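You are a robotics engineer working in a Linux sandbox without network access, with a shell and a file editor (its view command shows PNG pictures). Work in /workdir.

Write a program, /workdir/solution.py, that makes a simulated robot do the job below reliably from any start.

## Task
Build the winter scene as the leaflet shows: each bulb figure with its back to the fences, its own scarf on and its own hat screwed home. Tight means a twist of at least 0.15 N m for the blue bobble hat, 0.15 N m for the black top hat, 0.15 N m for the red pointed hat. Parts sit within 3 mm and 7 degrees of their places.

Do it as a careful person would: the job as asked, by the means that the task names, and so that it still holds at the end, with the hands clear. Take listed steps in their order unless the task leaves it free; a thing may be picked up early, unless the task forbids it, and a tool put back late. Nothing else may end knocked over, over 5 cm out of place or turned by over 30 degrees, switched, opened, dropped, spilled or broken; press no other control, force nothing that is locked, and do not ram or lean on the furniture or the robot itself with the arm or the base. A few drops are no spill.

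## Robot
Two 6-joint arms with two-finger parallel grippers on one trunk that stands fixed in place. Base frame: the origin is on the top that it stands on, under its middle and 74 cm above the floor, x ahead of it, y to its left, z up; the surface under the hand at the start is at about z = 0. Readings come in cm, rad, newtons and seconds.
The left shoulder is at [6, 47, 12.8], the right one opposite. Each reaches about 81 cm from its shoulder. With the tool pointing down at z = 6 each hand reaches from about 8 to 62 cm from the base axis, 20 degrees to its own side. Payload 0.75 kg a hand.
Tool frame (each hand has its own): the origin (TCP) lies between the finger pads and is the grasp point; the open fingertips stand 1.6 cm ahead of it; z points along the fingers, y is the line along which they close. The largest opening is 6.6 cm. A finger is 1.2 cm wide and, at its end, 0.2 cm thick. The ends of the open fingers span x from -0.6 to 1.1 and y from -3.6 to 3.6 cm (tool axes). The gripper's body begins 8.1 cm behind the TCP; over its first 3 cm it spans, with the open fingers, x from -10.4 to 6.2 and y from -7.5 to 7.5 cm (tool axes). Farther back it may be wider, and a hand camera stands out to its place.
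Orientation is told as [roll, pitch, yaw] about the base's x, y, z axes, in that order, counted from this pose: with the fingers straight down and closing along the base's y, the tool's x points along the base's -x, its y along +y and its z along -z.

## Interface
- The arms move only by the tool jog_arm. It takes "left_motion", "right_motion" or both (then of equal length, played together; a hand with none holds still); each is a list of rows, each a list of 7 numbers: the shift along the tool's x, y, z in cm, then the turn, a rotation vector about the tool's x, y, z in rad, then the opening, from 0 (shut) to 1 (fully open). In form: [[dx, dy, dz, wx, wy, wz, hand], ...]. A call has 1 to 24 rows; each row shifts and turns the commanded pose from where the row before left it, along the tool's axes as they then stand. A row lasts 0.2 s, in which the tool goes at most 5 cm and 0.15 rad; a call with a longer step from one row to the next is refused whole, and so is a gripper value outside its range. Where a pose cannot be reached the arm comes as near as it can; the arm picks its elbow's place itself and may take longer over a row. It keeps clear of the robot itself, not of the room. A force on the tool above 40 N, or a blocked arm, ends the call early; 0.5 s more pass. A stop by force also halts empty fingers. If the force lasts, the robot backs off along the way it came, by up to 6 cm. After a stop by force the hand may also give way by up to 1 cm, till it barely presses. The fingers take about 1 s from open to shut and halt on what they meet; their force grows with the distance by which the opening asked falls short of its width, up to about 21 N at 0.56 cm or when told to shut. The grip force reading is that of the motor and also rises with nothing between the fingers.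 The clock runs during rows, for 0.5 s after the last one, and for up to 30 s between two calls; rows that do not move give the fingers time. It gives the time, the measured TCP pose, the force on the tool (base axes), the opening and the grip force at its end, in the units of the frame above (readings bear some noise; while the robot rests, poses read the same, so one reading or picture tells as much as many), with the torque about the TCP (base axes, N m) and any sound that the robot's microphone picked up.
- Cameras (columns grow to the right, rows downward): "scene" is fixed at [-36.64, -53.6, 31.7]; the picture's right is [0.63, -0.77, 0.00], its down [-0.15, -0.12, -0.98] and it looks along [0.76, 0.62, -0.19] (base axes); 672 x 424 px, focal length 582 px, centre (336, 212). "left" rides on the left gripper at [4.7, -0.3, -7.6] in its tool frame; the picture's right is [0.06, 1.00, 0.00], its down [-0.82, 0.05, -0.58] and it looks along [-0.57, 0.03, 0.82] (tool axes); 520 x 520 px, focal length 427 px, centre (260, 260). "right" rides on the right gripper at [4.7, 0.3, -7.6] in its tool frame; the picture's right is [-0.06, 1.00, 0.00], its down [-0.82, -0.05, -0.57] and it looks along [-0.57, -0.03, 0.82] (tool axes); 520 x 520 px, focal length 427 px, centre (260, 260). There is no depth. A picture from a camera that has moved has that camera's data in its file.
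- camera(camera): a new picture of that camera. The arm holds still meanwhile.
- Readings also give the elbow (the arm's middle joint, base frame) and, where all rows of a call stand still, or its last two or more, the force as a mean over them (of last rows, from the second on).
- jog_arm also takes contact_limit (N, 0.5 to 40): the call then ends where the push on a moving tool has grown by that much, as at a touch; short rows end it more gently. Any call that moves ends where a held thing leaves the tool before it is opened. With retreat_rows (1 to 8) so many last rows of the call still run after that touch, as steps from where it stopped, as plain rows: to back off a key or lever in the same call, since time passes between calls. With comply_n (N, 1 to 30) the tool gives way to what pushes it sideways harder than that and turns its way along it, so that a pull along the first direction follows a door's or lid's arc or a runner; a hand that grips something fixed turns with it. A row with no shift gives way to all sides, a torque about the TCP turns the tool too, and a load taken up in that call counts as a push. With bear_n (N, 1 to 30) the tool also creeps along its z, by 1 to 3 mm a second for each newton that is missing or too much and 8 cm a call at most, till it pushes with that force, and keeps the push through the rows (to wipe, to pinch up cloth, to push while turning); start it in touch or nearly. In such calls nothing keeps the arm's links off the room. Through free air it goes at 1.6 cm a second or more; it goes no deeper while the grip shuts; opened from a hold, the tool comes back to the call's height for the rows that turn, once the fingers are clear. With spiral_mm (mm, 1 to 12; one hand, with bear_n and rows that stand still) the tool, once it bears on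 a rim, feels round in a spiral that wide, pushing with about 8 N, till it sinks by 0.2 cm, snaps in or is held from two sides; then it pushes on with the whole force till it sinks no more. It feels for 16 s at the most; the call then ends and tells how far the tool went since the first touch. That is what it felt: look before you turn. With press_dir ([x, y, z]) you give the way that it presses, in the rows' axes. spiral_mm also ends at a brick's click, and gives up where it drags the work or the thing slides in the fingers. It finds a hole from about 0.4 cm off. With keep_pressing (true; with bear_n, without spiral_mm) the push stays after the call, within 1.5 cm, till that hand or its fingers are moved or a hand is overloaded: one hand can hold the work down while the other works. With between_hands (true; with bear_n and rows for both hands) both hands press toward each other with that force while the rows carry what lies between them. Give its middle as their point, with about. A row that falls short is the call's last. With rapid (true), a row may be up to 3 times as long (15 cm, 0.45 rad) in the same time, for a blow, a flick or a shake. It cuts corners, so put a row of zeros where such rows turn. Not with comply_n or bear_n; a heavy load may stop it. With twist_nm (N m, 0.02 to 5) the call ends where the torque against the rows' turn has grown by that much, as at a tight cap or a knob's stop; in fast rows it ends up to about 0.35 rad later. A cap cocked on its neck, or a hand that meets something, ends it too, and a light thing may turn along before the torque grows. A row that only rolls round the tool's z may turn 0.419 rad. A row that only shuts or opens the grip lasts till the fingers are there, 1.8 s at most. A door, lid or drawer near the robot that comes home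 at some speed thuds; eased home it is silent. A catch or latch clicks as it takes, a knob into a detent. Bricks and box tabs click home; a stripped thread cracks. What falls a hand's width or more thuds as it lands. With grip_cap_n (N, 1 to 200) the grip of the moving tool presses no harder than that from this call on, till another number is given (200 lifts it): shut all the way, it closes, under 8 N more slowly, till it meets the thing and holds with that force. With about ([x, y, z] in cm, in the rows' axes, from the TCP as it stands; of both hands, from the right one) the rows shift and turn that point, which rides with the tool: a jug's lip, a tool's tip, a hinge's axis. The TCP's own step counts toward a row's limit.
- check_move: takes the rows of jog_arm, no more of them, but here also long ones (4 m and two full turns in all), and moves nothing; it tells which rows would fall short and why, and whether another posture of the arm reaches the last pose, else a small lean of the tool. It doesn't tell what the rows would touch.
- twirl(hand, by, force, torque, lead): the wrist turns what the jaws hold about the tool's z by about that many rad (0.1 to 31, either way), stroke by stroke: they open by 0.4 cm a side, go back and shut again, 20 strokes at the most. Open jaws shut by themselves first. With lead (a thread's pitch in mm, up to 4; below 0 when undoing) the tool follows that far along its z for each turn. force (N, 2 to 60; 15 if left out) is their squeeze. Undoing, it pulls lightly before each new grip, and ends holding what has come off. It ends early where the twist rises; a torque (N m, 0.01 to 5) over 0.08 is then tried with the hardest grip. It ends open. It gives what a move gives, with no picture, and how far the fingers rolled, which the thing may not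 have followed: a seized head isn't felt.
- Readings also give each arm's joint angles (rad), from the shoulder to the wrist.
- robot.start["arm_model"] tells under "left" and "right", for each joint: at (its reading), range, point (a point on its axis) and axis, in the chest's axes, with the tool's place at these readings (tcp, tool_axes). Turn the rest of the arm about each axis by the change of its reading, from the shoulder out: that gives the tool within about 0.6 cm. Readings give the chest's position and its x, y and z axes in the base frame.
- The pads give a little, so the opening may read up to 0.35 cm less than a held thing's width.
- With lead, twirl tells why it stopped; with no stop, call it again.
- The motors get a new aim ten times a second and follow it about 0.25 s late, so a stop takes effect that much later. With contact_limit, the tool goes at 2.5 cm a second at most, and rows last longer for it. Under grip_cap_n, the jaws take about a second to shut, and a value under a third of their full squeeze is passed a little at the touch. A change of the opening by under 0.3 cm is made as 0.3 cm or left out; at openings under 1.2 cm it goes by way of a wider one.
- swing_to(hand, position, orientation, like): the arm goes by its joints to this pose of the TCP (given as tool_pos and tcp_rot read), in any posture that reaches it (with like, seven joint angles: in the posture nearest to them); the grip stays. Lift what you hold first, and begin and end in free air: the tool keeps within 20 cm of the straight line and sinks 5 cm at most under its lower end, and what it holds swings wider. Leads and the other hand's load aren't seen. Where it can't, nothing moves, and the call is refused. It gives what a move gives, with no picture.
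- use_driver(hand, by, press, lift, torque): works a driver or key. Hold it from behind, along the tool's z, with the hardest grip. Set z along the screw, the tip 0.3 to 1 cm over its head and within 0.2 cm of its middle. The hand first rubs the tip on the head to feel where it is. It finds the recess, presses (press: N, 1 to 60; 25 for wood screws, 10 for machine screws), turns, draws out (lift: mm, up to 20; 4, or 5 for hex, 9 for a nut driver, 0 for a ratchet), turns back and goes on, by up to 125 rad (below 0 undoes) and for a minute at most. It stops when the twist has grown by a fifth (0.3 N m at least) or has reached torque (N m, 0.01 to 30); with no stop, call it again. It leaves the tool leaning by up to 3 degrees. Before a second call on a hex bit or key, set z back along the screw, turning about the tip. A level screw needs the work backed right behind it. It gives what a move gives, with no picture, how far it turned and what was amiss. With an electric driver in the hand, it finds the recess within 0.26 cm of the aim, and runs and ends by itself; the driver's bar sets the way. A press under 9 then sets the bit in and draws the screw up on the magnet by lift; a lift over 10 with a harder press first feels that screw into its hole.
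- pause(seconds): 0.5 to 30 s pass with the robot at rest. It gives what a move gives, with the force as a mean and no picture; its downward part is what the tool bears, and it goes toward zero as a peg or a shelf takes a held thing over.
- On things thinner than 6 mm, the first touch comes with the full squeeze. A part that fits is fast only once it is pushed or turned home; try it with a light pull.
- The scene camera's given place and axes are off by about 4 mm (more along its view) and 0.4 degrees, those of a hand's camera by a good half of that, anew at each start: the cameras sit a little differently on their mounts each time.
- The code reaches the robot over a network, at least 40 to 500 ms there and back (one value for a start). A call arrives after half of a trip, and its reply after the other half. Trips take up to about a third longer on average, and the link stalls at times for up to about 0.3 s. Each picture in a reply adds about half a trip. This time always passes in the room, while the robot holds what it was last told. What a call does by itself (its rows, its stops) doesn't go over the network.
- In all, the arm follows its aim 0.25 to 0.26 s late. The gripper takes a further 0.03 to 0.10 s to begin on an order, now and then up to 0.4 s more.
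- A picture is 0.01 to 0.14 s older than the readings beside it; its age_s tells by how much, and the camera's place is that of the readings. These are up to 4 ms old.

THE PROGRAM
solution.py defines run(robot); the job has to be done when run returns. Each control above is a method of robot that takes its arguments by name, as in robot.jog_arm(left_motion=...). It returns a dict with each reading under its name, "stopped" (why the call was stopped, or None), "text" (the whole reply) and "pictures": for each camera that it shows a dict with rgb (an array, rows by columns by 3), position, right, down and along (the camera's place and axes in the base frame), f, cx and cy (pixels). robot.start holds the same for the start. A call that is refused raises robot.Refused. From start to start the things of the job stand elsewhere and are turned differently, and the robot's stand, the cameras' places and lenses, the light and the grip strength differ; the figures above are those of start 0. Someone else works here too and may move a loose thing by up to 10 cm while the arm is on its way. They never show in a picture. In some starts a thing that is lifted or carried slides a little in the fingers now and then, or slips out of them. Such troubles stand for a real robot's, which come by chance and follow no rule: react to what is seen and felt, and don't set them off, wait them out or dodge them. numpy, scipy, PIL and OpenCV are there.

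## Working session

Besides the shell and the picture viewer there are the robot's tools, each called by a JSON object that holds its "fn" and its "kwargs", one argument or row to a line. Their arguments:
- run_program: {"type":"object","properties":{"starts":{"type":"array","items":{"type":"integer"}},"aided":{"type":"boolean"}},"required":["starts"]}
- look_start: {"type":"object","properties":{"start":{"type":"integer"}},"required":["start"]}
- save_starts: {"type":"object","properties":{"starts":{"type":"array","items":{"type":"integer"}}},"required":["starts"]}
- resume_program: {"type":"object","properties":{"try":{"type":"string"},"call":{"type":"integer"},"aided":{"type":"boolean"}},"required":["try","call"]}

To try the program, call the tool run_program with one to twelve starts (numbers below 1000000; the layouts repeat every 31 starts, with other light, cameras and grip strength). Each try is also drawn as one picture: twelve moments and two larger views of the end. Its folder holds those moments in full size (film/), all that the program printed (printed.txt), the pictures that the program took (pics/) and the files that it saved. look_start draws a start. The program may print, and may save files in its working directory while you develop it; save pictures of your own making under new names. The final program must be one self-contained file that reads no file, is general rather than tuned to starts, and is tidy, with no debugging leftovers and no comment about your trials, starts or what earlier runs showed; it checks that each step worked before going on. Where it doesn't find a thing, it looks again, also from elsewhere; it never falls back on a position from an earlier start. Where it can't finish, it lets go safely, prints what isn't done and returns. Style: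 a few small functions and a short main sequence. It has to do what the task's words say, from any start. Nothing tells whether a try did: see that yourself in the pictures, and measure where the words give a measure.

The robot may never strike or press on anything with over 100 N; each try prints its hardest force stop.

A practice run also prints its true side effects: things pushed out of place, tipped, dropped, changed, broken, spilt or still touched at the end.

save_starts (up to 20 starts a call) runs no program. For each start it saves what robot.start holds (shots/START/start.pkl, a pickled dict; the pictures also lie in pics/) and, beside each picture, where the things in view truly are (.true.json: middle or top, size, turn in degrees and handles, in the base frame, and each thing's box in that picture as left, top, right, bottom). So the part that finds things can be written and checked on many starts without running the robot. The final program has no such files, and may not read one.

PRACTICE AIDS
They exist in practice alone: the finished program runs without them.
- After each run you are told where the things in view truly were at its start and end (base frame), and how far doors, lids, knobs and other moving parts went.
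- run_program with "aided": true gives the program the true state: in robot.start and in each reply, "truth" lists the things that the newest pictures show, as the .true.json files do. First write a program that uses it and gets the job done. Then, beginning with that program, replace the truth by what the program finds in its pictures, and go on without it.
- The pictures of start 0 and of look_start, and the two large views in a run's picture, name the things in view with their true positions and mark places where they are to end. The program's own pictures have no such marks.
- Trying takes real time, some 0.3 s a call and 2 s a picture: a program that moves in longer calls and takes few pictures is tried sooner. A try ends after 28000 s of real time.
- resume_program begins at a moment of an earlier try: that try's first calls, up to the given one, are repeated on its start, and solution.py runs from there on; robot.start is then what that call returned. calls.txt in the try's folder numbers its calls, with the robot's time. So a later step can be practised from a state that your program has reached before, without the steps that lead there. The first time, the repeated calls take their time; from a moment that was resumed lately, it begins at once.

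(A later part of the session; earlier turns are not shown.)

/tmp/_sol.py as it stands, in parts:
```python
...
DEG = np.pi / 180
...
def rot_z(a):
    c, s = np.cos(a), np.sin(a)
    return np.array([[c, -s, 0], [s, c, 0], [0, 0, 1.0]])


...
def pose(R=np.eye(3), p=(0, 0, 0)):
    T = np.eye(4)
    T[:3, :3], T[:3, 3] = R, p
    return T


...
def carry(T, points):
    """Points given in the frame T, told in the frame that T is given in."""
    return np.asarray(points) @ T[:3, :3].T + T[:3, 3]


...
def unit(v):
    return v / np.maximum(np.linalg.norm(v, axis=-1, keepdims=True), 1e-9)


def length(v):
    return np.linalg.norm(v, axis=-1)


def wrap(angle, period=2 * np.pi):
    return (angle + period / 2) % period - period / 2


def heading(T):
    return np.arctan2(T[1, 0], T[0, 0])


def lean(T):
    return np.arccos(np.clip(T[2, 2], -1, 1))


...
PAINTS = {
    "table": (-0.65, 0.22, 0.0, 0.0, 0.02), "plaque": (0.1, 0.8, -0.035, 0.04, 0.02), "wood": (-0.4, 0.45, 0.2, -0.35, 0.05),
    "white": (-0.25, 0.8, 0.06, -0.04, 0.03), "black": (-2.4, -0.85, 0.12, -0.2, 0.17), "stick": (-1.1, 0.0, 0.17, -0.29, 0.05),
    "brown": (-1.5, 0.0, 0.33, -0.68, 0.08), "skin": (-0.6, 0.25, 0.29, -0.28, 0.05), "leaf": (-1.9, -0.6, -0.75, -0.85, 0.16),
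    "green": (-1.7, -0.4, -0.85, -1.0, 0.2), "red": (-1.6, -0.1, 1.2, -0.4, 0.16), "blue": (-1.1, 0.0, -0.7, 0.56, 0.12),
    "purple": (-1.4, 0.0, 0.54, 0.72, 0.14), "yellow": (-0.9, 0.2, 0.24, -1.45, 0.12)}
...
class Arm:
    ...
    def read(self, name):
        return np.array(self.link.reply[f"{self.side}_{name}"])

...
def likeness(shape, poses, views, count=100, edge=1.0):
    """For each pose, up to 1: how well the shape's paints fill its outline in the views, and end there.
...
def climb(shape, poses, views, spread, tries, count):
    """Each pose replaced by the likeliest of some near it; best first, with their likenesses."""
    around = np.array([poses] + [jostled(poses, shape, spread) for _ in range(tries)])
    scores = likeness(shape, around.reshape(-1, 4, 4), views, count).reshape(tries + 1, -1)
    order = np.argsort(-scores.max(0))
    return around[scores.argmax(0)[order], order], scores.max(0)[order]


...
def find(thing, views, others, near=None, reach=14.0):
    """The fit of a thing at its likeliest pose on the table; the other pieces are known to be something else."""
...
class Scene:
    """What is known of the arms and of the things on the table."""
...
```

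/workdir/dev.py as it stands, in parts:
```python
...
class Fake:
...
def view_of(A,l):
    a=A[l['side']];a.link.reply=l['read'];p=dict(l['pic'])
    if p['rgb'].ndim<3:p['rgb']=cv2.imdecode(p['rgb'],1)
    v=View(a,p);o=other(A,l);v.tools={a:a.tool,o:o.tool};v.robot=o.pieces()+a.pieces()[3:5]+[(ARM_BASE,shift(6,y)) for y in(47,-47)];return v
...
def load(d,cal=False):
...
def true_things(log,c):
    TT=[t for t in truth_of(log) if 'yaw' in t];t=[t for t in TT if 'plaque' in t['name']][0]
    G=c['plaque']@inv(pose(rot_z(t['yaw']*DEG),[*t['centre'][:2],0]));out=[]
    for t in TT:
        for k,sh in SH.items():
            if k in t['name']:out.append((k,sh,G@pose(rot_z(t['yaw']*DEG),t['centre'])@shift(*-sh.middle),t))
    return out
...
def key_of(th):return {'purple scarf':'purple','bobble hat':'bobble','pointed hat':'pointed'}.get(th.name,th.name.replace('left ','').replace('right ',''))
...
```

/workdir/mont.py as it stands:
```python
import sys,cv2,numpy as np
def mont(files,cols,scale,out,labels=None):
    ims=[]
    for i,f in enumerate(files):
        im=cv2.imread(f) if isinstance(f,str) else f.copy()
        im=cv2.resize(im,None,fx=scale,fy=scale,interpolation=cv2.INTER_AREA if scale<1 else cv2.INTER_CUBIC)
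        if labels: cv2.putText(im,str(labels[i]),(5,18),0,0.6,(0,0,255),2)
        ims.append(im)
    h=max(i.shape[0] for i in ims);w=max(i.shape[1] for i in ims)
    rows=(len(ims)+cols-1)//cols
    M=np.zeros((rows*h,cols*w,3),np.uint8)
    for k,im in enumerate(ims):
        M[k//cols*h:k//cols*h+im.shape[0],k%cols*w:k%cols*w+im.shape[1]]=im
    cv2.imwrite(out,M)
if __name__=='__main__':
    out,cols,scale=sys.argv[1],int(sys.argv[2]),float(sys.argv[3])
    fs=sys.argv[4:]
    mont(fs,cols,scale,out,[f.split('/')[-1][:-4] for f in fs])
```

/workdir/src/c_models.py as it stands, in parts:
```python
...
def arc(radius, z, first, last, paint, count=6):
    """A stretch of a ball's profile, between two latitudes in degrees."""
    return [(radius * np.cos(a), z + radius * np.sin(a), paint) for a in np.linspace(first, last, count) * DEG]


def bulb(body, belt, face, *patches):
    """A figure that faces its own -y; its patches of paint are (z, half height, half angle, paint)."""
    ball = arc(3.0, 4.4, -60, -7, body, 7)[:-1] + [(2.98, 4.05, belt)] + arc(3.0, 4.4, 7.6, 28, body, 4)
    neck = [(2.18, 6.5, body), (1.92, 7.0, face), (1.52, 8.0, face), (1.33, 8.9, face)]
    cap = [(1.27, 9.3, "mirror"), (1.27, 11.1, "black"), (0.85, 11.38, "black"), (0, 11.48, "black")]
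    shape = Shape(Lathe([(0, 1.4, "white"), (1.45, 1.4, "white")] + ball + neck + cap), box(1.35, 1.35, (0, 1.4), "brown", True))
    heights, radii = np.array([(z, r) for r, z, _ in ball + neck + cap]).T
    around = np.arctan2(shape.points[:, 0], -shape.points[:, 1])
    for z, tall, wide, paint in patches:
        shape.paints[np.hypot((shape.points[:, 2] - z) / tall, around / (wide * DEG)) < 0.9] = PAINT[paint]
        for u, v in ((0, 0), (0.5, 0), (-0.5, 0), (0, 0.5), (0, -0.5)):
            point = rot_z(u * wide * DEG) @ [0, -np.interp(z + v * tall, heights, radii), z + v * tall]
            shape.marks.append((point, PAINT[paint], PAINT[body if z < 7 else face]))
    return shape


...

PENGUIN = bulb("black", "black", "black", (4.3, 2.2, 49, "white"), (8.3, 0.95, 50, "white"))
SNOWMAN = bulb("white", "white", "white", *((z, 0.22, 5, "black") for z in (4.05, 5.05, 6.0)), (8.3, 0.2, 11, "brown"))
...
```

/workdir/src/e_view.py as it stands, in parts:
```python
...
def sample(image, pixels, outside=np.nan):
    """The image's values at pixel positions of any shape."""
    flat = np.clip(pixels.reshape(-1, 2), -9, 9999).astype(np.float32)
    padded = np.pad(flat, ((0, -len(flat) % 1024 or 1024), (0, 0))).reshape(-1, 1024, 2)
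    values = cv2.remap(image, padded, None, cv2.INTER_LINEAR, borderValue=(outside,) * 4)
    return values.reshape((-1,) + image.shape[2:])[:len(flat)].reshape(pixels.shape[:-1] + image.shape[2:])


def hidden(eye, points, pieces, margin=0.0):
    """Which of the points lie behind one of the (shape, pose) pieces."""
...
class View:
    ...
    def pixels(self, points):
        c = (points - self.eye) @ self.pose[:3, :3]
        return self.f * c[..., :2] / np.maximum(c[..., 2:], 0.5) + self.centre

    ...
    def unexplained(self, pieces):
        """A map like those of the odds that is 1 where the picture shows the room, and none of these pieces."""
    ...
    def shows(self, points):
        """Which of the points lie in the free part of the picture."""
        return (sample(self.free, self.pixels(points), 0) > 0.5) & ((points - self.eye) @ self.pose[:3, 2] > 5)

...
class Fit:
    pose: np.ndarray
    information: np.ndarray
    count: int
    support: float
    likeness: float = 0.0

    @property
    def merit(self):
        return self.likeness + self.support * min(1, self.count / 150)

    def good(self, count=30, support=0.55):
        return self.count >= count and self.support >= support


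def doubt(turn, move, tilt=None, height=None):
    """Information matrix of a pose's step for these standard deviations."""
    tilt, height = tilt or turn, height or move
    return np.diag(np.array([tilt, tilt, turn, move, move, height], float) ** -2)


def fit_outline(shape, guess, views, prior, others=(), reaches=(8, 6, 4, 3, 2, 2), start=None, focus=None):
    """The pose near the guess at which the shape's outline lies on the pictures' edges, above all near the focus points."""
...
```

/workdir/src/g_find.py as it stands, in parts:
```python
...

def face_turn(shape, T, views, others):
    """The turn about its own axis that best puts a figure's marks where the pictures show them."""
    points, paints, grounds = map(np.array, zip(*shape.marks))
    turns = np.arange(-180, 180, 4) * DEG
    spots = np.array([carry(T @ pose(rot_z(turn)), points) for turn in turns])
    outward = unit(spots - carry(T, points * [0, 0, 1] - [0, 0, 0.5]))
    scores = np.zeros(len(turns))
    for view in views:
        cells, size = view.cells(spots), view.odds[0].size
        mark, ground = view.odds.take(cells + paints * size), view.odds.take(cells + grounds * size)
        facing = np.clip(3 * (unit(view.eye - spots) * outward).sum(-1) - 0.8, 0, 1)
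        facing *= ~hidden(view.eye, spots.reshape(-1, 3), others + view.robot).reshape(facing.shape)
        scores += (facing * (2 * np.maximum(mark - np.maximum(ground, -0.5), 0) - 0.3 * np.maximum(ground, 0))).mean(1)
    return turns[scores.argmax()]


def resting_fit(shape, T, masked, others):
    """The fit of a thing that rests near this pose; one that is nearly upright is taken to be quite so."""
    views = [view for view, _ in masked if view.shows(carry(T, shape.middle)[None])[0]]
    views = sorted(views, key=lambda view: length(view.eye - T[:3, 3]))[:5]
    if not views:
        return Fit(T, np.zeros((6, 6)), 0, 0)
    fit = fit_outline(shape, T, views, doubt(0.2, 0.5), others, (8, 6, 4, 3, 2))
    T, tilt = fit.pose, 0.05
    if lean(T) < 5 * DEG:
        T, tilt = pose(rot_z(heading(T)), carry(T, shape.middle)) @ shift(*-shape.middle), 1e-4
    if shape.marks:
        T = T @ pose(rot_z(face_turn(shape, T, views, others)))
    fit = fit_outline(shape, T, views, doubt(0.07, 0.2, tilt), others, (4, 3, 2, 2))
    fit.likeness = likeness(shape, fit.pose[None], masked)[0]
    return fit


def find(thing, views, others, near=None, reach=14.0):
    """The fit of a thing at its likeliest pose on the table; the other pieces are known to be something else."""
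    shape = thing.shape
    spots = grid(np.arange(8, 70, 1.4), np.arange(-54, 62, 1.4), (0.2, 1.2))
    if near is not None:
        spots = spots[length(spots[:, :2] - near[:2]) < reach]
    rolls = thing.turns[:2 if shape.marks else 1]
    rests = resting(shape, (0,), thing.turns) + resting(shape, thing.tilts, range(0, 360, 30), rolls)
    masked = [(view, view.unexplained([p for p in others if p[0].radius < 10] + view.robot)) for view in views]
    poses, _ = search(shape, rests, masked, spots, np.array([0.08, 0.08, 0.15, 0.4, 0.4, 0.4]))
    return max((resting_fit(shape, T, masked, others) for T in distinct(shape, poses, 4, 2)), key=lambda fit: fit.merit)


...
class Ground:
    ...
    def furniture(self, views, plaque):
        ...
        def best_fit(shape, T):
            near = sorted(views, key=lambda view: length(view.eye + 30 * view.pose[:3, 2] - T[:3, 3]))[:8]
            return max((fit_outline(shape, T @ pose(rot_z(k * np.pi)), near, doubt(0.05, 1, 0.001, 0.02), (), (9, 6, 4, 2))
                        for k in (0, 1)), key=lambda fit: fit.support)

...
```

View /workdir/v/a.png

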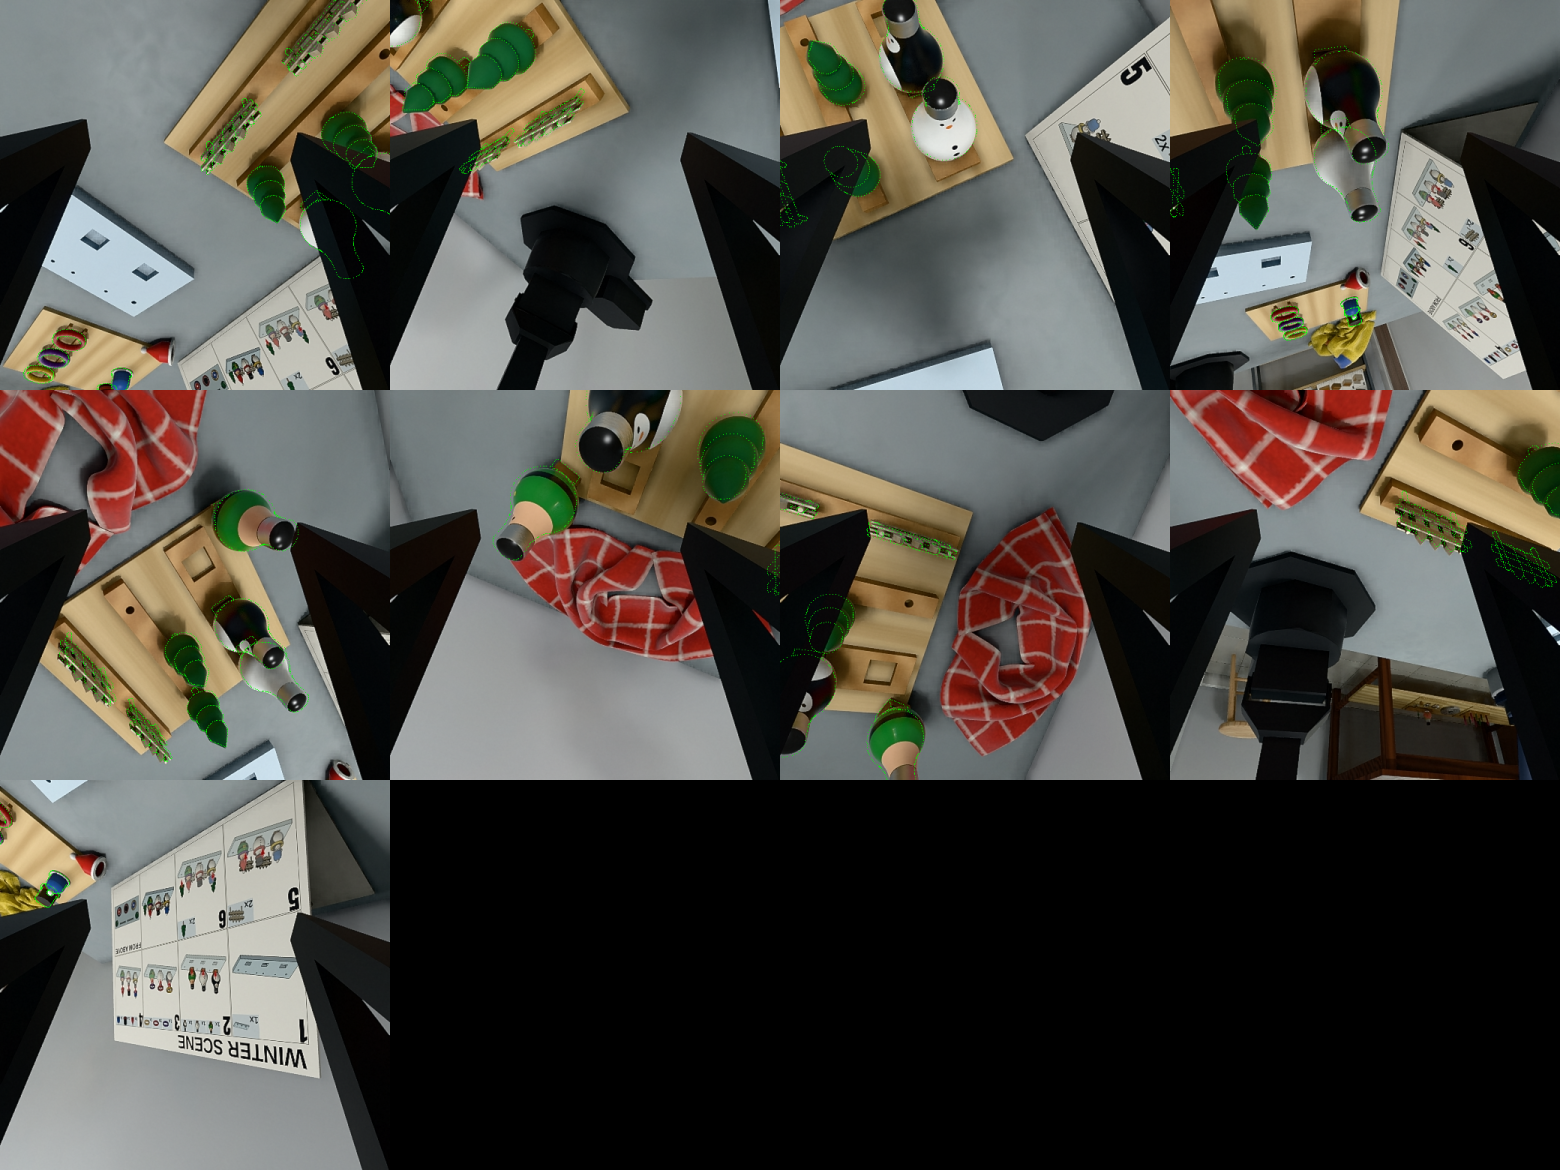

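```bash
cd /workdir && cat exp/f4.py
```

```text
from dev import *
KEY={'first board':'board','second board':'board','purple scarf':'purple','bobble hat':'bobble','pointed hat':'pointed','first tree':'tree','second tree':'tree','first fence':'fence','second fence':'fence'}
for d in sys.argv[1].split(','):
    A,log,c=load('data/'+d,True);V=[view_of(A,l) for l in log];TT=true_things(log,c);TH=things_of_the_job();t0=time.time();out=[]
    for th in TH.values():
        oth=[(o.shape,o.pose) for o in TH.values() if o.pose is not None and o is not th and('board' in th.name or 'board' not in o.name)]
        f=find(th,V,oth);th.pose=f.pose;key=KEY.get(th.name,th.name)
        if th.name=='second board':
            B=[TH['first board'],th];r=add_rails(B,V)
            for b in B:
                T=[T for k,sh,T,t in TT if sh is b.shape][0];out.append('%s %.1f/%.0f'%('fig' if b.shape is FIGURE_BOARD else 'hatb',length(T[:3,3]-b.pose[:3,3]),wrap(heading(T)-heading(b.pose))/DEG))
            out.append(str(r))
        if key=='board':continue
        tr=[(carry(T,sh.middle),t) for k,sh,T,t in TT if k==key];m,t=min(tr,key=lambda x:length(x[0]-th.middle));e=length(m-th.middle)
        s='%s %.2f'%(key[:5],f.merit)
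        if e>.5 or abs(lean(th.pose)/DEG-t['tilt'])>5:s+=' !!e%.1f t%.0f/%.0f'%(e,lean(th.pose)/DEG,t['tilt'])
        if th.shape.marks or key=='leaflet':s+=' y%.0f'%wrap(heading(th.pose)/DEG-t['yaw'],360)+('(%.1f)'%f.face if th.shape.marks else '')
        out.append(s)
    print(d,' | '.join(out),'%.0fs'%(time.time()-t0),flush=True)
```

```bash
cd /workdir && python3 - <<'E'
s=open('src/c_models.py').read()
a=s.index("        for u, v in ((0, 0), (0.5, 0)");b=s.index("    return shape\n")
s=s[:a]+'''        levels = z + tall * np.array([-0.5, 0, 0.5])
        belt = np.stack(np.broadcast_arrays(*np.multiply.outer([np.sin(FACINGS), -np.cos(FACINGS)], np.interp(levels, heights, radii)),
                                            levels), -1)
        shape.marks.append((belt, wide * DEG, log_colour(paint) - log_colour(body if z < 7 else face)))
'''+s[b:]
s=s.replace('''def bulb(body, belt, face, *patches):
    """A figure that faces its own -y; its patches of paint are (z, half height, half angle, paint)."""
    ball = arc(3.0, 4.4, -60, -7, body, 7)[:-1] + [(2.98, 4.05, belt)]''','''FACINGS = np.arange(-180, 180, 2) * DEG


def log_colour(paint):
    darkest, lightest, red, blue, _ = PAINTS[paint]
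    return (darkest + lightest) / 2 + np.array([red, 0, blue]) - (red + blue) / 3


def bulb(body, waist, face, *patches):
    """A figure that faces its own -y; its patches of paint are (z, half height, half angle, paint).

    For each patch it has a mark: points all round the figure at that height, the half angle, and the change of colour.
    """
    ball = arc(3.0, 4.4, -60, -7, body, 7)[:-1] + [(2.98, 4.05, waist)]''')
open('src/c_models.py','w').write(s)
s=open('src/g_find.py').read()
a=s.index("def face_turn(");b=s.index("def resting_fit")
s=s[:a]+'''def face_scores(shape, T, views, others):
    """For each of the FACINGS: how plainly the pictures show a figure's marks there, set off from what lies beside them."""
    scores, apart = np.zeros(len(FACINGS)), wrap(FACINGS - FACINGS[:, None])
    for view, (belt, wide, change) in itertools.product(views, shape.marks):
        points = carry(T, belt.reshape(-1, 3))
        outward = unit(points - carry(T, (0, 0, 4.4 if belt[0, 1, 2] < 7 else 7.8)))
        weight = np.clip(3 * (unit(view.eye - points) * outward).sum(1) - 0.6, 0, 1) * view.shows(points)
        weight[weight > 0] *= ~hidden(view.eye, points[weight > 0], [(shape, T), *others, *view.robot], 0.1)
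        tone = np.log(sample(view.image, view.pixels(points), 0) + 10) @ change / (change @ change)
        beside = min(wide, 0.3) + 0.08
        windows = np.array([np.abs(apart) < wide, *(np.abs(apart - side * (wide + beside / 2 + 0.03)) < beside / 2 for side in (-1, 1))])
        seen, sums = (windows @ v.reshape(-1, 3).mean(1) / windows.sum(2) for v in (weight, weight * tone))
        tones = np.where(seen > 0.25, sums / (seen + 1e-9), np.nan)
        scores += np.nan_to_num(seen[0] * np.clip(tones[0] - np.fmax(tones[1], tones[2]), -0.1, 1))
    return scores


'''+s[b:]
s=s.replace('''    if shape.marks:
        T = T @ pose(rot_z(face_turn(shape, T, views, others)))
    fit = fit_outline(shape, T, views, doubt(0.07, 0.2, tilt), others, (4, 3, 2, 2))
''','''    scores = face_scores(shape, T, views, others) - 0.01 * np.abs(FACINGS)
    facing = FACINGS[scores.argmax()]
    fit = fit_outline(shape, T @ pose(rot_z(facing)), views, doubt(0.07, 0.2, tilt), others, (4, 3, 2, 2))
    fit.face = scores.max() - scores[np.abs(wrap(FACINGS - facing)) > 35 * DEG].max()
''')
s=s.replace("[p for p in others if p[0].radius < 10] + view.robot","[p for p in others if p[0].half[2] > 3 or p[0].radius < 10] + view.robot")
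open('src/g_find.py','w').write(s)
s=open('src/e_view.py').read()
s=s.replace("    likeness: float = 0.0\n","    likeness: float = 0.0\n    face: float = 0.0  # by how much a figure's marks tell its turn\n")
open('src/e_view.py','w').write(s)
E
cat > _c.py <<'E'
from dev import *
rg=np.random.default_rng(0)
for n in eval(sys.argv[1]):
    A,log,c=load(f'data/{n}',cal=True);V=[view_of(A,l) for l in log]
    TT=true_things(log,c);P=[(t[1],t[2]) for t in TT if t[3]['tilt']<5];out=[]
    masked=[(v,v.unexplained(v.robot)) for v in V]
    for k,sh,T,t in TT:
        if k in('snowman','penguin','elf') and t['tilt']<5:
            O=[p for p in P if p[1] is not T];M=[m for m in masked if m[0].shows(carry(T,sh.middle)[None])[0] and length(m[0].eye-T[:3,3])<45];s=k[:3]+' %d:'%t['yaw']
            for sub in [M]+[[M[i] for i in rg.permutation(len(M))[:2]] for _ in range(4)]:
                f=resting_fit(sh,T@pose(rot_z(2)),sub,O);s+=' %.0f(%.1f)'%(wrap(heading(f.pose)-heading(T))/DEG,f.face)
            out.append(s)
    print(n,' | '.join(out),flush=True)
E
(python3 _c.py "[0,1,2,3,4,5]" > /tmp/a.txt 2>&1 &  python3 _c.py "[6,7,8,12,14,15,16]" > /tmp/b.txt 2>&1; wait); cat /tmp/a.txt /tmp/b.txt
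```

```text
0 pen -89: -2(1.1) -2(0.5) -2(0.8) -1(0.1) -2(0.0) | sno 1: -1(1.3) -173(0.2) 1(1.3) -0(1.3) -0(1.3) | elf -89: -0(1.3) 0(0.2) 2(1.2) 2(1.0) 2(1.2)
1 pen -91: -9(0.1) -38(0.5) 23(0.3) 1(0.0) 23(0.3) | sno -1: 1(1.3) 1(1.3) 1(1.3) 1(1.3) 1(1.3) | elf 68: -87(0.0) -88(0.2) 179(0.0) 179(0.0) -88(0.2)
2 pen -93: 5(1.4) 7(1.3) -7(0.1) 19(1.7) 5(0.1) | sno -3: 1(0.3) 1(0.3) 1(0.3) 1(0.3) 1(0.3) | elf -93: -1(1.0) -3(0.3) 3(0.6) 2(0.2) -1(0.5)
3 pen -92: -1(0.7) 1(0.0) 1(0.0) 1(0.4) 1(0.7) | sno -2: 1(2.1) 1(0.9) 1(1.0) 1(0.9) 1(1.0) | elf -92: 1(1.3) 1(1.1) 73(0.0) 73(0.0) 1(1.1)
4 pen -89: -47(0.1) -49(0.3) -31(0.0) 1(0.1) 1(0.1) | sno 1: 1(3.1) 1(1.5) 1(1.5) -157(0.1) 1(1.5)
5 pen -90: -1(0.0) -1(0.1) 61(0.2) 61(0.2) -1(0.1) | sno -165: -2(2.4) -2(2.4) -2(2.4) -2(2.4) -2(2.4) | elf -90: 2(1.9) -2(0.6) -1(0.2) -1(0.2) 1(1.4)
6 pen -95: -4(0.1) -7(0.1) -2(0.1) -7(0.1) -2(0.1) | sno -5: 1(0.7) 1(0.7) 1(0.7) 1(0.7) 1(0.7) | elf -95: -3(1.8) -1(0.6) -3(1.4) -5(0.2) -1(0.6)
7 pen -86: -1(0.9) -1(0.8) -45(0.2) 27(0.2) 27(0.2) | sno 4: 1(1.5) 1(1.5) 135(0.1) 179(0.0) 135(0.1) | elf -86: 3(1.5) 5(0.6) 5(0.6) 1(1.5) 1(1.5)
8 pen -86: -61(0.4) -61(0.1) 7(0.0) -59(0.3) 77(0.0) | sno 4: 1(3.8) 1(2.1) 1(1.7) 0(1.6) 1(2.2) | elf -86: 2(1.1) 2(1.2) 2(1.1) 151(0.2) 151(0.2)
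12 pen -90: 1(0.7) -29(0.3) 19(0.4) 115(0.0) -29(0.3) | sno 0: 1(2.2) 1(2.3) -175(0.0) 1(2.3) 1(2.2) | elf -90: 1(1.3) 1(1.3) 1(1.3) 1(1.3) 1(1.3)
14 sno 0: -1(3.1) 80(0.0) 80(0.0) -1(1.5) 1(2.8)
15 pen -90: 1(0.6) 1(0.5) 19(0.5) -31(0.3) -31(0.3) | sno 0: 1(1.9) 1(1.8) -3(0.1) 171(0.0) 1(1.8) | elf -90: 3(1.2) 3(1.2) 3(1.2) 3(1.2) 3(1.2)
16 pen -91: -7(0.5) -7(0.1) -7(0.1) 13(0.3) -6(0.2) | sno -1: 1(0.3) -165(0.2) -165(0.2) 1(0.5) 1(0.3) | elf -91: 0(1.5) -3(0.2) -3(1.2) -3(1.0) -3(0.2)
```

```bash
cd /workdir && cat > _c.py <<'E'
from dev import *
rows=[]
for n in (2,8,12,1):
    A,log,c=load(f'data/{n}',cal=True);V=[view_of(A,l) for l in log]
    TT=true_things(log,c);P=[(t[1],t[2]) for t in TT if t[3]['tilt']<5];ims=[]
    k,sh,T,t=[t for t in TT if t[0]=='penguin'][0];O=[p for p in P if p[1] is not T]
    V=sorted((v for v in V if v.shows(carry(T,sh.middle)[None])[0]),key=lambda v:length(v.eye-T[:3,3]))[:5]
    T=fit_outline(sh,T,V,doubt(.001,.4),O).pose
    zs=np.arange(9.5,1.5,-.05);rr=np.interp(zs,[1.8,2.6,3.4,4.4,5.1,5.8,6.5,7,8,8.9,9.3],[1.5,2.4,2.83,3,2.92,2.65,2.18,1.92,1.52,1.33,1.27]);a=np.arange(-150,150,1)*DEG
    p=np.stack([np.outer(rr,np.sin(a)),-np.outer(rr,np.cos(a)),zs[:,None]+0*a],-1)
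    for v in V:
        W=carry(T,p);im=sample(v.image,v.pixels(W),0);h=hidden(v.eye,(W+.1*unit(W-carry(T,p*[0,0,1]))).reshape(-1,3),[(sh,T)]+O).reshape(W.shape[:2])
        im=((im/255)**.6*255)[:,:,::-1].astype(np.uint8).copy();im[h]=(90,0,90);im[::3,[100,150,200]]=(0,255,0);ims.append(im)
    rows.append(np.hstack(ims+[im*0]*(5-len(ims))))
cv2.imwrite('v/a.png',np.vstack(rows))
E
python3 _c.py
```

```text
(no output)
```

View /workdir/v/a.png

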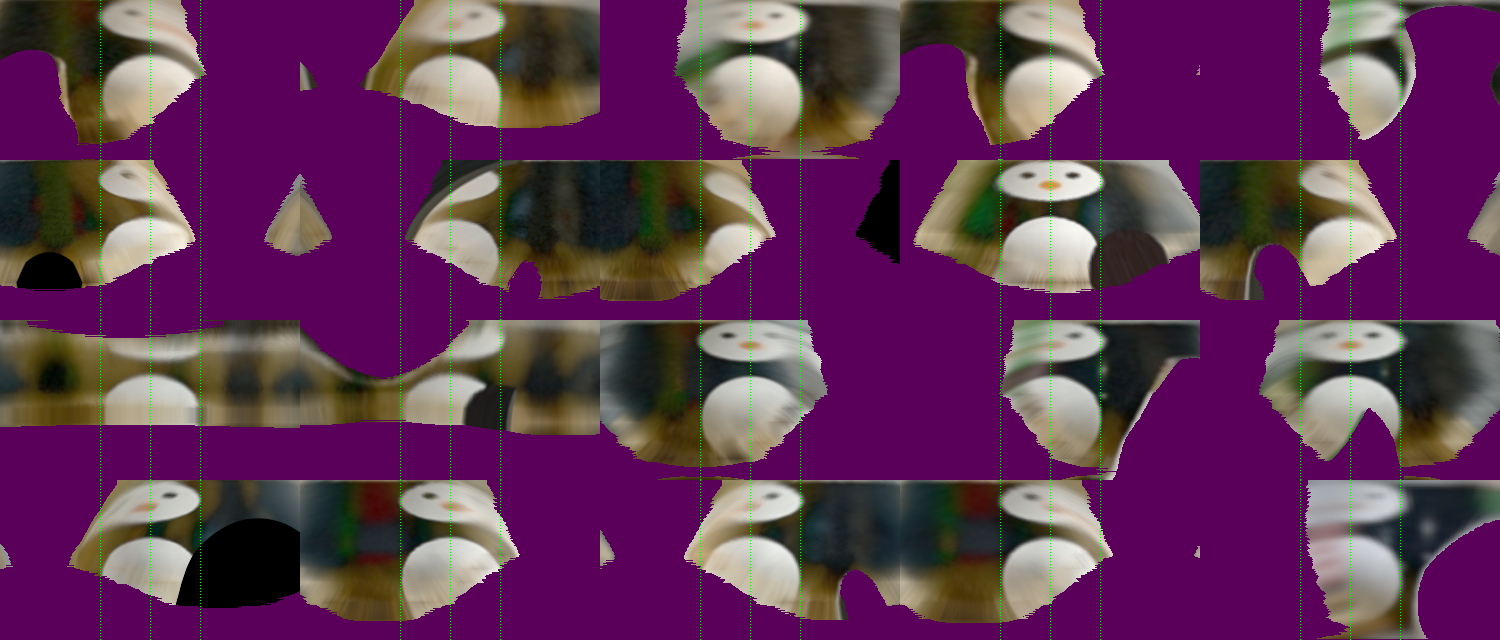

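```bash
cd /workdir && python3 - <<'E'
s=open('src/g_find.py').read()
a=s.index("        beside = min(wide, 0.3)");b=s.index("    return scores\n")
s=s[:a]+'''        inner, outer = min(2 * wide, 0.25), 0.2
        windows = np.array([[np.abs(side * apart - wide + inner / 2 + 0.01) < inner / 2,
                             np.abs(side * apart - wide - outer / 2 - 0.02) < outer / 2] for side in (-1, 1)])
        seen, sums = (windows @ v.reshape(-1, 3).mean(1) / windows.sum(-1) for v in (weight, weight * tone))
        tones = np.where(seen > 0.2, sums / (seen + 1e-9), np.nan)
        steps = (np.minimum if wide < 0.3 else np.fmin)(*(tones[:, 0] - tones[:, 1]))
        scores += np.nan_to_num(seen.min(1).mean(0) * np.clip(steps, -0.1, 1))
'''+s[b:]
open('src/g_find.py','w').write(s)
s=open('src/c_models.py').read()
s=s.replace("np.array([-0.5, 0, 0.5])\n        belt","np.array([-0.35, 0, 0.35])\n        belt").replace('(4.3, 2.2, 49, "white"), (8.3, 0.95, 50, "white")','(4.4, 2.1, 46, "white"), (8.35, 0.95, 49, "white")')
open('src/c_models.py','w').write(s)
E
cat > exp/q2.py <<'E'
from dev import *
rg=np.random.default_rng(0)
for n in eval(sys.argv[1]):
    A,log,c=load(f'data/{n}',cal=True);V=[view_of(A,l) for l in log]
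    TT=true_things(log,c);P=[(t[1],t[2]) for t in TT if t[3]['tilt']<5];out=[]
    masked=[(v,v.unexplained(v.robot)) for v in V]
    for k,sh,T,t in TT:
        if k in('snowman','penguin','elf') and t['tilt']<5:
            O=[p for p in P if p[1] is not T];M=[m for m in masked if m[0].shows(carry(T,sh.middle)[None])[0] and length(m[0].eye-T[:3,3])<45];s=k[:3]+' %d:'%t['yaw']
            for sub in [M]+[[M[i] for i in rg.permutation(len(M))[:2]] for _ in range(4)]:
                f=resting_fit(sh,T@pose(rot_z(2)),sub,O);s+=' %.0f(%.1f)'%(wrap(heading(f.pose)-heading(T))/DEG,f.face)
            out.append(s)
    print(n,' | '.join(out),flush=True)
E
cp exp/q2.py _c.py
(python3 _c.py "[0,1,2,3,4,5]" > /tmp/a.txt 2>&1 &  python3 _c.py "[6,7,8,12,14,15,16]" > /tmp/b.txt 2>&1; wait); cat /tmp/a.txt /tmp/b.txt
```

```text
0 pen -89: -1(2.5) -2(0.9) -0(0.8) -1(1.0) -2(1.0) | sno 1: -1(1.6) 153(0.0) 1(1.7) -0(1.6) -0(1.6) | elf -89: -0(1.5) -3(0.1) 2(1.3) 2(1.4) 2(1.3)
1 pen -91: 1(2.2) 2(1.2) 1(0.9) -1(0.9) 1(0.9) | sno -1: 1(1.6) 1(1.6) 1(1.6) 1(1.6) 1(1.6) | elf 68: -87(0.2) -88(0.2) -87(0.2) -87(0.2) -88(0.2)
2 pen -93: 3(2.3) 5(1.4) 1(1.0) 7(1.3) 3(0.9) | sno -3: 1(0.4) 1(0.4) 1(0.4) 1(0.4) 1(0.4) | elf -93: 29(0.0) 73(0.0) 29(0.0) 111(0.0) 107(0.0)
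3 pen -92: -3(1.6) 1(0.9) 1(0.9) 1(0.5) -3(0.7) | sno -2: -1(2.4) 1(1.3) 1(1.3) 1(1.2) -1(1.2) | elf -92: 1(1.4) 1(1.3) -1(0.0) -1(0.0) 1(1.3)
4 pen -89: 1(1.6) 1(1.2) -1(0.6) 1(1.0) 1(1.0) | sno 1: 1(3.4) 1(1.7) 1(1.7) 175(0.1) 1(1.7)
5 pen -90: -1(1.6) -1(0.9) 3(0.6) 3(0.6) -1(0.9) | sno -165: -2(1.8) -2(1.8) -2(1.8) -2(1.8) -2(1.8) | elf -90: 2(1.6) 49(0.0) 3(0.0) 3(0.0) 1(1.5)
6 pen -95: -0(1.3) -1(0.7) 1(1.1) -1(0.7) 1(1.1) | sno -5: 1(0.8) 1(0.8) 1(0.8) 1(0.8) 1(0.8) | elf -95: 0(1.5) 1(0.2) 1(1.2) 1(0.0) 1(0.2)
7 pen -86: 1(1.9) -1(0.7) -1(0.9) 1(1.0) 1(1.0) | sno 4: 1(1.8) 1(1.8) 177(0.0) 175(0.1) 177(0.0) | elf -86: 1(1.6) 1(0.1) 1(0.1) 1(1.5) 1(1.5)
8 pen -86: -1(0.6) -1(0.1) -1(0.1) 0(0.4) 153(0.0) | sno 4: -1(4.4) -1(2.4) 1(2.1) 0(1.8) -1(2.4) | elf -86: 2(1.5) 2(1.5) 2(1.5) 119(0.0) 119(0.0)
12 pen -90: 1(1.6) -1(0.7) 5(0.8) 115(0.0) -1(0.7) | sno 0: 1(2.4) 1(2.5) -179(0.0) 1(2.5) 1(2.5) | elf -90: 1(1.2) 1(1.2) 1(1.2) 1(1.2) 1(1.2)
14 sno 0: -1(3.3) 87(0.0) 88(0.0) -1(1.7) -2(2.8)
15 pen -90: 1(1.5) 3(1.4) 5(0.8) -1(0.7) -1(0.7) | sno 0: 1(2.1) 1(2.1) 115(0.0) 169(0.1) 1(2.1) | elf -90: 3(1.1) 3(1.1) 3(1.1) 3(1.1) 3(1.1)
16 pen -91: 1(1.7) 1(1.0) 1(1.0) 1(1.1) 1(1.2) | sno -1: 1(0.6) 171(0.0) 171(0.0) 1(0.6) 1(0.6) | elf -91: 0(1.0) 45(0.2) 1(1.3) 1(1.3) 45(0.2)
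```

```bash
cd /workdir && python3 - <<'E'
s=open('src/g_find.py').read()
s=s.replace('''    facing = FACINGS[scores.argmax()]
    fit = fit_outline(shape, T @ pose(rot_z(facing)), views, doubt(0.07, 0.2, tilt), others, (4, 3, 2, 2))
    fit.face = scores.max() - scores[np.abs(wrap(FACINGS - facing)) > 35 * DEG].max()
''','''    facing = FACINGS[scores.argmax()]
    face_seen = scores.max() - scores[np.abs(wrap(FACINGS - facing)) > 35 * DEG].max() > 0.4
    fit = fit_outline(shape, T @ pose(rot_z(facing * face_seen)), views, doubt(0.07, 0.2, tilt), others, (4, 3, 2, 2))
    fit.face_seen = face_seen
''').replace(" - 0.01 * np.abs(FACINGS)","")
s=s.replace("T @ pose(rot_z(k * np.pi)), near","T @ pose(rot_z(k * np.pi / 2)), near").replace("for k in (0, 1)), key","for k in range(4)), key")
open('src/g_find.py','w').write(s)
s=open('src/e_view.py').read()
s=s.replace("    face: float = 0.0  # by how much a figure's marks tell its turn\n","    face_seen: bool = False\n")
open('src/e_view.py','w').write(s)
E
cp exp/q1.py _c.py; (python3 _c.py "[0,1,2,3,4,5]" > /tmp/a.txt 2>&1 &  python3 _c.py "[6,7,8,12,14,15,16]" > /tmp/b.txt 2>&1; wait); cat /tmp/a.txt /tmp/b.txt
```

```text
0 34 f [-3.3  0.1] -180 h [0.9 0.3] 0 l [1.  1.5] 0 3s
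    yel 1.31 e0.2 | red 1.36 e0.1 | pur 1.35 e0.1 | bob 1.23 e0.2 | poi 1.30 e0.1 | lef 1.26 e0.2 | rig 1.09 e0.3 | elf 0.98 e0.2 y110 | sno 1.07 e0.2 y5 | pen 0.90 e0.2 y4 | top 1.23 e0.1 | lef 0.87 e0.7 TILT 6/0 y-1 | rig 0.77 e0.3 y-1 59s
1 34 f [0.2 0.2] -0 h [0.1 0.1] -0 l [0.  1.5] 0 4s
    yel 1.20 e0.3 | red 1.29 e0.2 | pur 1.33 e0.2 | bob 1.34 e0.3 | poi 1.41 e0.2 | lef 1.21 e0.2 | rig 1.08 e0.1 | elf 1.11 e0.3 y115 | sno 1.02 e0.2 y1 | pen 0.52 e3.5 TILT 107/0 y-160 | top 1.08 e0.3 | lef 0.86 e0.3 y0 | rig 0.70 e0.6 TILT 7/0 y2 56s
2 34 f [-0.3 -0.3] 0 h [-0.4 -0.3] 0 l [-0.3  0.8] 0 3s
    yel 1.14 e0.3 | red 1.35 e0.1 | pur 1.33 e0.2 | bob 1.34 e0.2 | poi 1.30 e0.2 | lef 1.10 e0.4 | rig 1.10 e0.3 | elf 0.95 e0.4 y4 | sno 0.87 e0.4 y2 | pen 0.88 e0.5 y3 | top 1.19 e0.1 | lef 0.73 e0.2 y1 | rig 0.46 e0.7 y0 50s
3 34 f [-3.7  0.1] 180 h [-0.6 -0. ] 0 l [0.  0.5] 0 4s
    yel 1.32 e0.4 | red 1.40 e0.3 | pur 1.37 e0.3 | bob 1.30 e0.4 | poi 0.70 e71.4 TILT 94/111 | lef 1.31 e0.1 | rig 1.18 e0.1 | elf 0.96 e0.3 y1 | sno 1.06 e0.3 y4 | pen 0.66 e0.4 TILT 6/0 y-3 | top 1.03 e0.4 | lef 0.71 e0.2 y-0 | rig 0.18 e85.6 TILT 9/0 y76 55s
4 34 f [-0.4  0.1] 0 h [-0.5  0.1] -0 l [-0.6 -0.1] 0 4s
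    yel 1.25 e0.3 | red 1.37 e0.1 | pur 1.28 e0.2 | bob 1.30 e0.2 | poi 1.31 e0.1 | lef 1.28 e0.1 | rig 1.25 e0.1 | elf 1.10 e0.1 | sno 1.13 e0.2 y0 | pen 0.44 e3.5 TILT 100/0 y94 | top 1.04 e0.2 | lef 0.09 e41.8 TILT 92/0 y-82 | rig 0.11 e50.5 y-85 56s
5 34 f [0.2 0.1] 0 h [0.2 0.1] 0 l [0.  0.5] -3 5s
    yel 1.29 e0.2 | red 0.58 e83.2 TILT 21/0 | pur 1.34 e0.2 | bob 1.35 e0.2 | poi 1.37 e0.2 | lef 1.24 e0.3 | rig 1.23 e0.2 | elf 1.04 e0.3 y5 | sno 1.22 e0.3 y-1 | pen 1.05 e0.3 y1 | top 1.28 e0.3 | lef 0.54 e1.0 TILT 9/0 y0 | rig 0.22 e26.6 TILT 5/0 y6 57s
6 34 f [-5.4  0.7] -0 h [-0.7  0.1] -0 l [0.  0.5] 0 4s
    yel 1.26 e0.3 | red 1.23 e0.2 | pur 1.35 e0.2 | bob 1.32 e0.2 | poi 1.42 e0.2 | lef 1.21 e0.3 | rig 1.19 e0.3 | elf 1.05 e0.4 y0 | sno 1.04 e0.3 y3 | pen 0.31 e27.1 TILT 111/0 y-157 | top 0.53 e1.1 TILT 93/20 | lef 0.83 e0.4 y1 | rig 0.48 e1.9 y3 57s
7 34 f [-0.3  0.1] 1 h [-0.8  0.2] 0 l [0.  1.5] 0 3s
    yel 1.25 e0.3 | red 1.18 e0.2 | pur 0.25 e40.1 TILT 28/0 | bob 1.43 e0.3 | poi 1.35 e0.2 | lef 1.35 e0.3 | rig 1.17 e0.2 | elf 1.05 e0.4 y-2 | sno 1.17 e0.3 y-2 | pen 0.93 e0.4 y-0 | top 1.35 e0.3 | lef 0.87 e0.3 y-0 | rig 0.80 e0.8 TILT 12/0 y-0 55s
8 34 f [-0.1  0.3] 1 h [0.3 0.3] 0 l [0.4 2. ] -1 4s
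    yel 1.28 e0.2 | red 1.30 e0.2 | pur 1.31 e0.1 | bob 1.34 e0.2 | poi 1.39 e0.3 | lef 1.19 e0.1 | rig 1.12 e0.2 | elf 1.17 e0.2 y1 | sno 1.22 e0.2 y-1 | pen 1.00 e0.2 y-4 | top 0.56 e0.3 TILT 88/0 | lef 0.70 e0.3 y1 | rig 0.64 e0.5 y-1 50s
12 34 f [-0.6  0.1] 0 h [-0.2  0.2] 180 l [0.3 0.7] 1 3s
    yel 1.27 e0.3 | red 1.33 e0.2 | pur 1.28 e0.2 | bob 1.41 e0.3 | poi 1.38 e0.2 | lef 1.18 e0.2 | rig 0.92 e0.2 | elf 0.93 e0.4 y-2 | sno 1.31 e0.2 y-2 | pen 0.82 e0.4 TILT 4/0 y0 | top 1.05 e0.3 | lef 0.67 e0.3 y0 | rig 0.22 e85.5 TILT 10/0 y72 53s
14 34 f [-0.1  0.2] 0 h [0.3 0.3] 0 l [1.  1.5] 0 4s
    yel 1.13 e0.3 | red 1.29 e0.2 | pur 1.25 e0.2 | bob 1.28 e0.2 | poi 1.41 e0.2 | lef 1.31 e0.1 | rig 1.27 e0.1 | elf 1.03 e0.2 | sno 1.22 e0.1 y-2 | pen 0.93 e0.2 | top 1.32 e0.2 | lef 0.19 e89.0 TILT 42/0 y-37 | rig 0.30 e90.6 TILT 44/0 y-84 52s
15 34 f [-5.3  0.2] 1 h [-0.   0.4] 0 l [-0.1  0.9] 1 4s
    yel 1.32 e0.2 | red 1.26 e0.1 | pur 1.25 e0.2 | bob 1.39 e0.1 | poi 1.38 e0.1 | lef 1.20 e0.1 | rig 1.12 e0.1 | elf 0.92 e0.2 y98 | sno 1.20 e0.2 y-2 | pen 0.62 e23.4 TILT 93/0 y-4 | top 1.11 e0.3 | lef 0.77 e0.7 TILT 7/0 y0 | rig 0.65 e3.3 y1 56s
16 34 f [-2.1  0.3] -1 h [0.2 0.2] -1 l [1.  0.5] 0 5s
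    yel 1.15 e0.2 | red 1.31 e0.1 | pur 1.25 e0.2 | bob 1.30 e0.1 | poi 1.26 e0.1 | lef 1.26 e0.2 | rig 1.24 e0.2 | elf 1.17 e0.1 y4 | sno 0.94 e0.1 y-0 | pen 0.40 e25.0 TILT 103/0 y1 | top 1.18 e0.1 | lef 0.74 e0.2 y-0 | rig 0.67 e0.7 y-0 32s
```

```bash
cd /workdir && cat > _c.py <<'E'
from dev import *
import dev
for n,name in eval(sys.argv[1]):
    A,log,c=load(f'data/{n}',cal=True);V=[view_of(A,l) for l in log];sc=Scene(Fake(pickle.load(open(f'data/{n}/start.pkl','rb'))));sc.plaque.pose=c['plaque']
    TT=true_things(log,c);th=[t for t in sc.things if t.name==name][0];sh=th.shape
    O=[(t[1],t[2]) for t in TT if t[3]['tilt']<5 and t[0]!=key_of(th)];TR=[t[2] for t in TT if t[0]==key_of(th)]
    masked=[(v,v.unexplained([p for p in O if p[0].half[2]>3 or p[0].radius<10]+v.robot)) for v in V]
    print(n,name,'truth',[(likeness(sh,T[None],masked,10,0).round(2),likeness(sh,T[None],masked).round(2),climb(sh,np.array([T]),masked,np.array([.03,.03,.03,.15,.15,.15]),200,100)[1].round(2)) for T in TR])
    _c=climb
    def cl(shape,poses,*a):
        P,S=_c(shape,poses,*a);m=P[:,:3,:3]@sh.middle+P[:,:3,3];s=''
        for T in TR:
            k=np.flatnonzero((length(m-carry(T,sh.middle))<2)&(np.abs(P[:,:3,2]@T[:3,2])>.9));s+=' n%d'%len(k)+(' rank %d %.2f'%(k[0],S[k[0]]) if len(k) else '')
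        print('   ',len(P),'best %.2f'%S[0],m[0].round(),'lean %.0f'%(lean(P[0])/DEG),s);return P,S
    dev.climb=cl;f=find(th,V,O);dev.climb=_c;print('   ',f.merit)
E
python3 _c.py "[(4,'left fence'),(14,'left fence'),(6,'penguin'),(15,'penguin'),(5,'red scarf'),(8,'top hat')]"
```

```text
4 left fence truth [(array([0.08]), array([0.11]), array([0.19])), (array([0.09]), array([0.1]), array([0.15]))]
    2240 best 0.03 [ 56. -19.   4.] lean 0  n4 rank 2095 -0.00 n0
    400 best 0.04 [ 60. -20.   3.] lean 12  n0 n0
    120 best 0.03 [ 58. -18.   1.] lean 90  n0 n0
    40 best 0.04 [ 57. -19.   3.] lean 3  n0 n0
    16 best 0.06 [ 57. -19.   3.] lean 4  n0 n0
    12 best 0.06 [ 57. -19.   3.] lean 4  n0 n0
    11 best 0.06 [ 57. -19.   3.] lean 4  n0 n0
    0.18422548688334434
14 left fence truth [(array([0.14]), array([0.16]), array([0.2])), (array([0.11]), array([0.12]), array([0.17]))]
    1368 best 0.10 [ 32. -53.   3.] lean 0  n11 rank 85 0.03 n8 rank 77 0.03
    400 best 0.09 [ 29. -51.   4.] lean 11  n2 rank 374 -0.00 n1 rank 44 0.05
    120 best 0.09 [ 29. -51.   4.] lean 11  n0 n1 rank 40 0.05
    40 best 0.11 [22. 38.  4.] lean 5  n0 n1 rank 0 0.11
    16 best 0.14 [23. 38.  4.] lean 4  n0 n1 rank 0 0.14
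    12 best 0.17 [23. 38.  4.] lean 5  n0 n1 rank 0 0.17
    11 best 0.17 [22. 38.  4.] lean 5  n0 n1 rank 0 0.17
    0.538323080891021
6 penguin truth [(array([0.48]), array([0.41]), array([0.43]))]
    2128 best 0.21 [46. 27.  3.] lean 104  n16 rank 1 0.20
    400 best 0.24 [46. 29.  4.] lean 110  n10 rank 1 0.22
    120 best 0.30 [45. 29.  7.] lean 2  n7 rank 0 0.30
    40 best 0.32 [45. 29.  6.] lean 1  n3 rank 0 0.32
    16 best 0.40 [45. 29.  7.] lean 2  n2 rank 0 0.40
    12 best 0.40 [45. 29.  6.] lean 2  n2 rank 0 0.40
    10 best 0.41 [45. 29.  6.] lean 2  n1 rank 0 0.41
    0.943140847185636
15 penguin truth [(array([0.3]), array([0.22]), array([0.29]))]
    2170 best 0.24 [67. 34.  3.] lean 117  n8 rank 160 0.04
    400 best 0.21 [67. 36.  3.] lean 105  n3 rank 100 0.07
    120 best 0.23 [67. 35.  3.] lean 95  n2 rank 88 0.07
    40 best 0.24 [67. 34.  3.] lean 95  n0
    16 best 0.26 [67. 34.  2.] lean 93  n0
    12 best 0.26 [67. 34.  2.] lean 93  n0
    11 best 0.26 [67. 34.  2.] lean 93  n0
    0.5505618641044752
5 red scarf truth [(array([0.74]), array([0.71]), array([0.74]))]
    1330 best 0.49 [ 31. -20.   2.] lean 6  n4 rank 0 0.49
    400 best 0.60 [ 31. -20.   2.] lean 7  n1 rank 0 0.60
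    120 best 0.62 [ 31. -19.   2.] lean 7  n1 rank 0 0.62
    40 best 0.67 [ 31. -20.   2.] lean 4  n1 rank 0 0.67
    16 best 0.72 [ 31. -20.   2.] lean 4  n1 rank 0 0.72
    12 best 0.74 [ 31. -20.   2.] lean 2  n1 rank 0 0.74
    12 best 0.74 [ 31. -20.   2.] lean 3  n1 rank 0 0.74
    1.4065399880519482
8 top hat truth [(array([0.35]), array([0.34]), array([0.45]))]
    2474 best 0.24 [63. 36.  3.] lean 97  n3 rank 2127 -0.03
    400 best 0.30 [65. 35.  3.] lean 98  n0
    120 best 0.26 [65. 34.  2.] lean 95  n0
    40 best 0.26 [64. 35.  3.] lean 100  n0
    16 best 0.27 [64. 35.  3.] lean 101  n0
    12 best 0.27 [64. 35.  3.] lean 103  n0
    12 best 0.27 [64. 35.  3.] lean 102  n0
    0.27038643803628165
```

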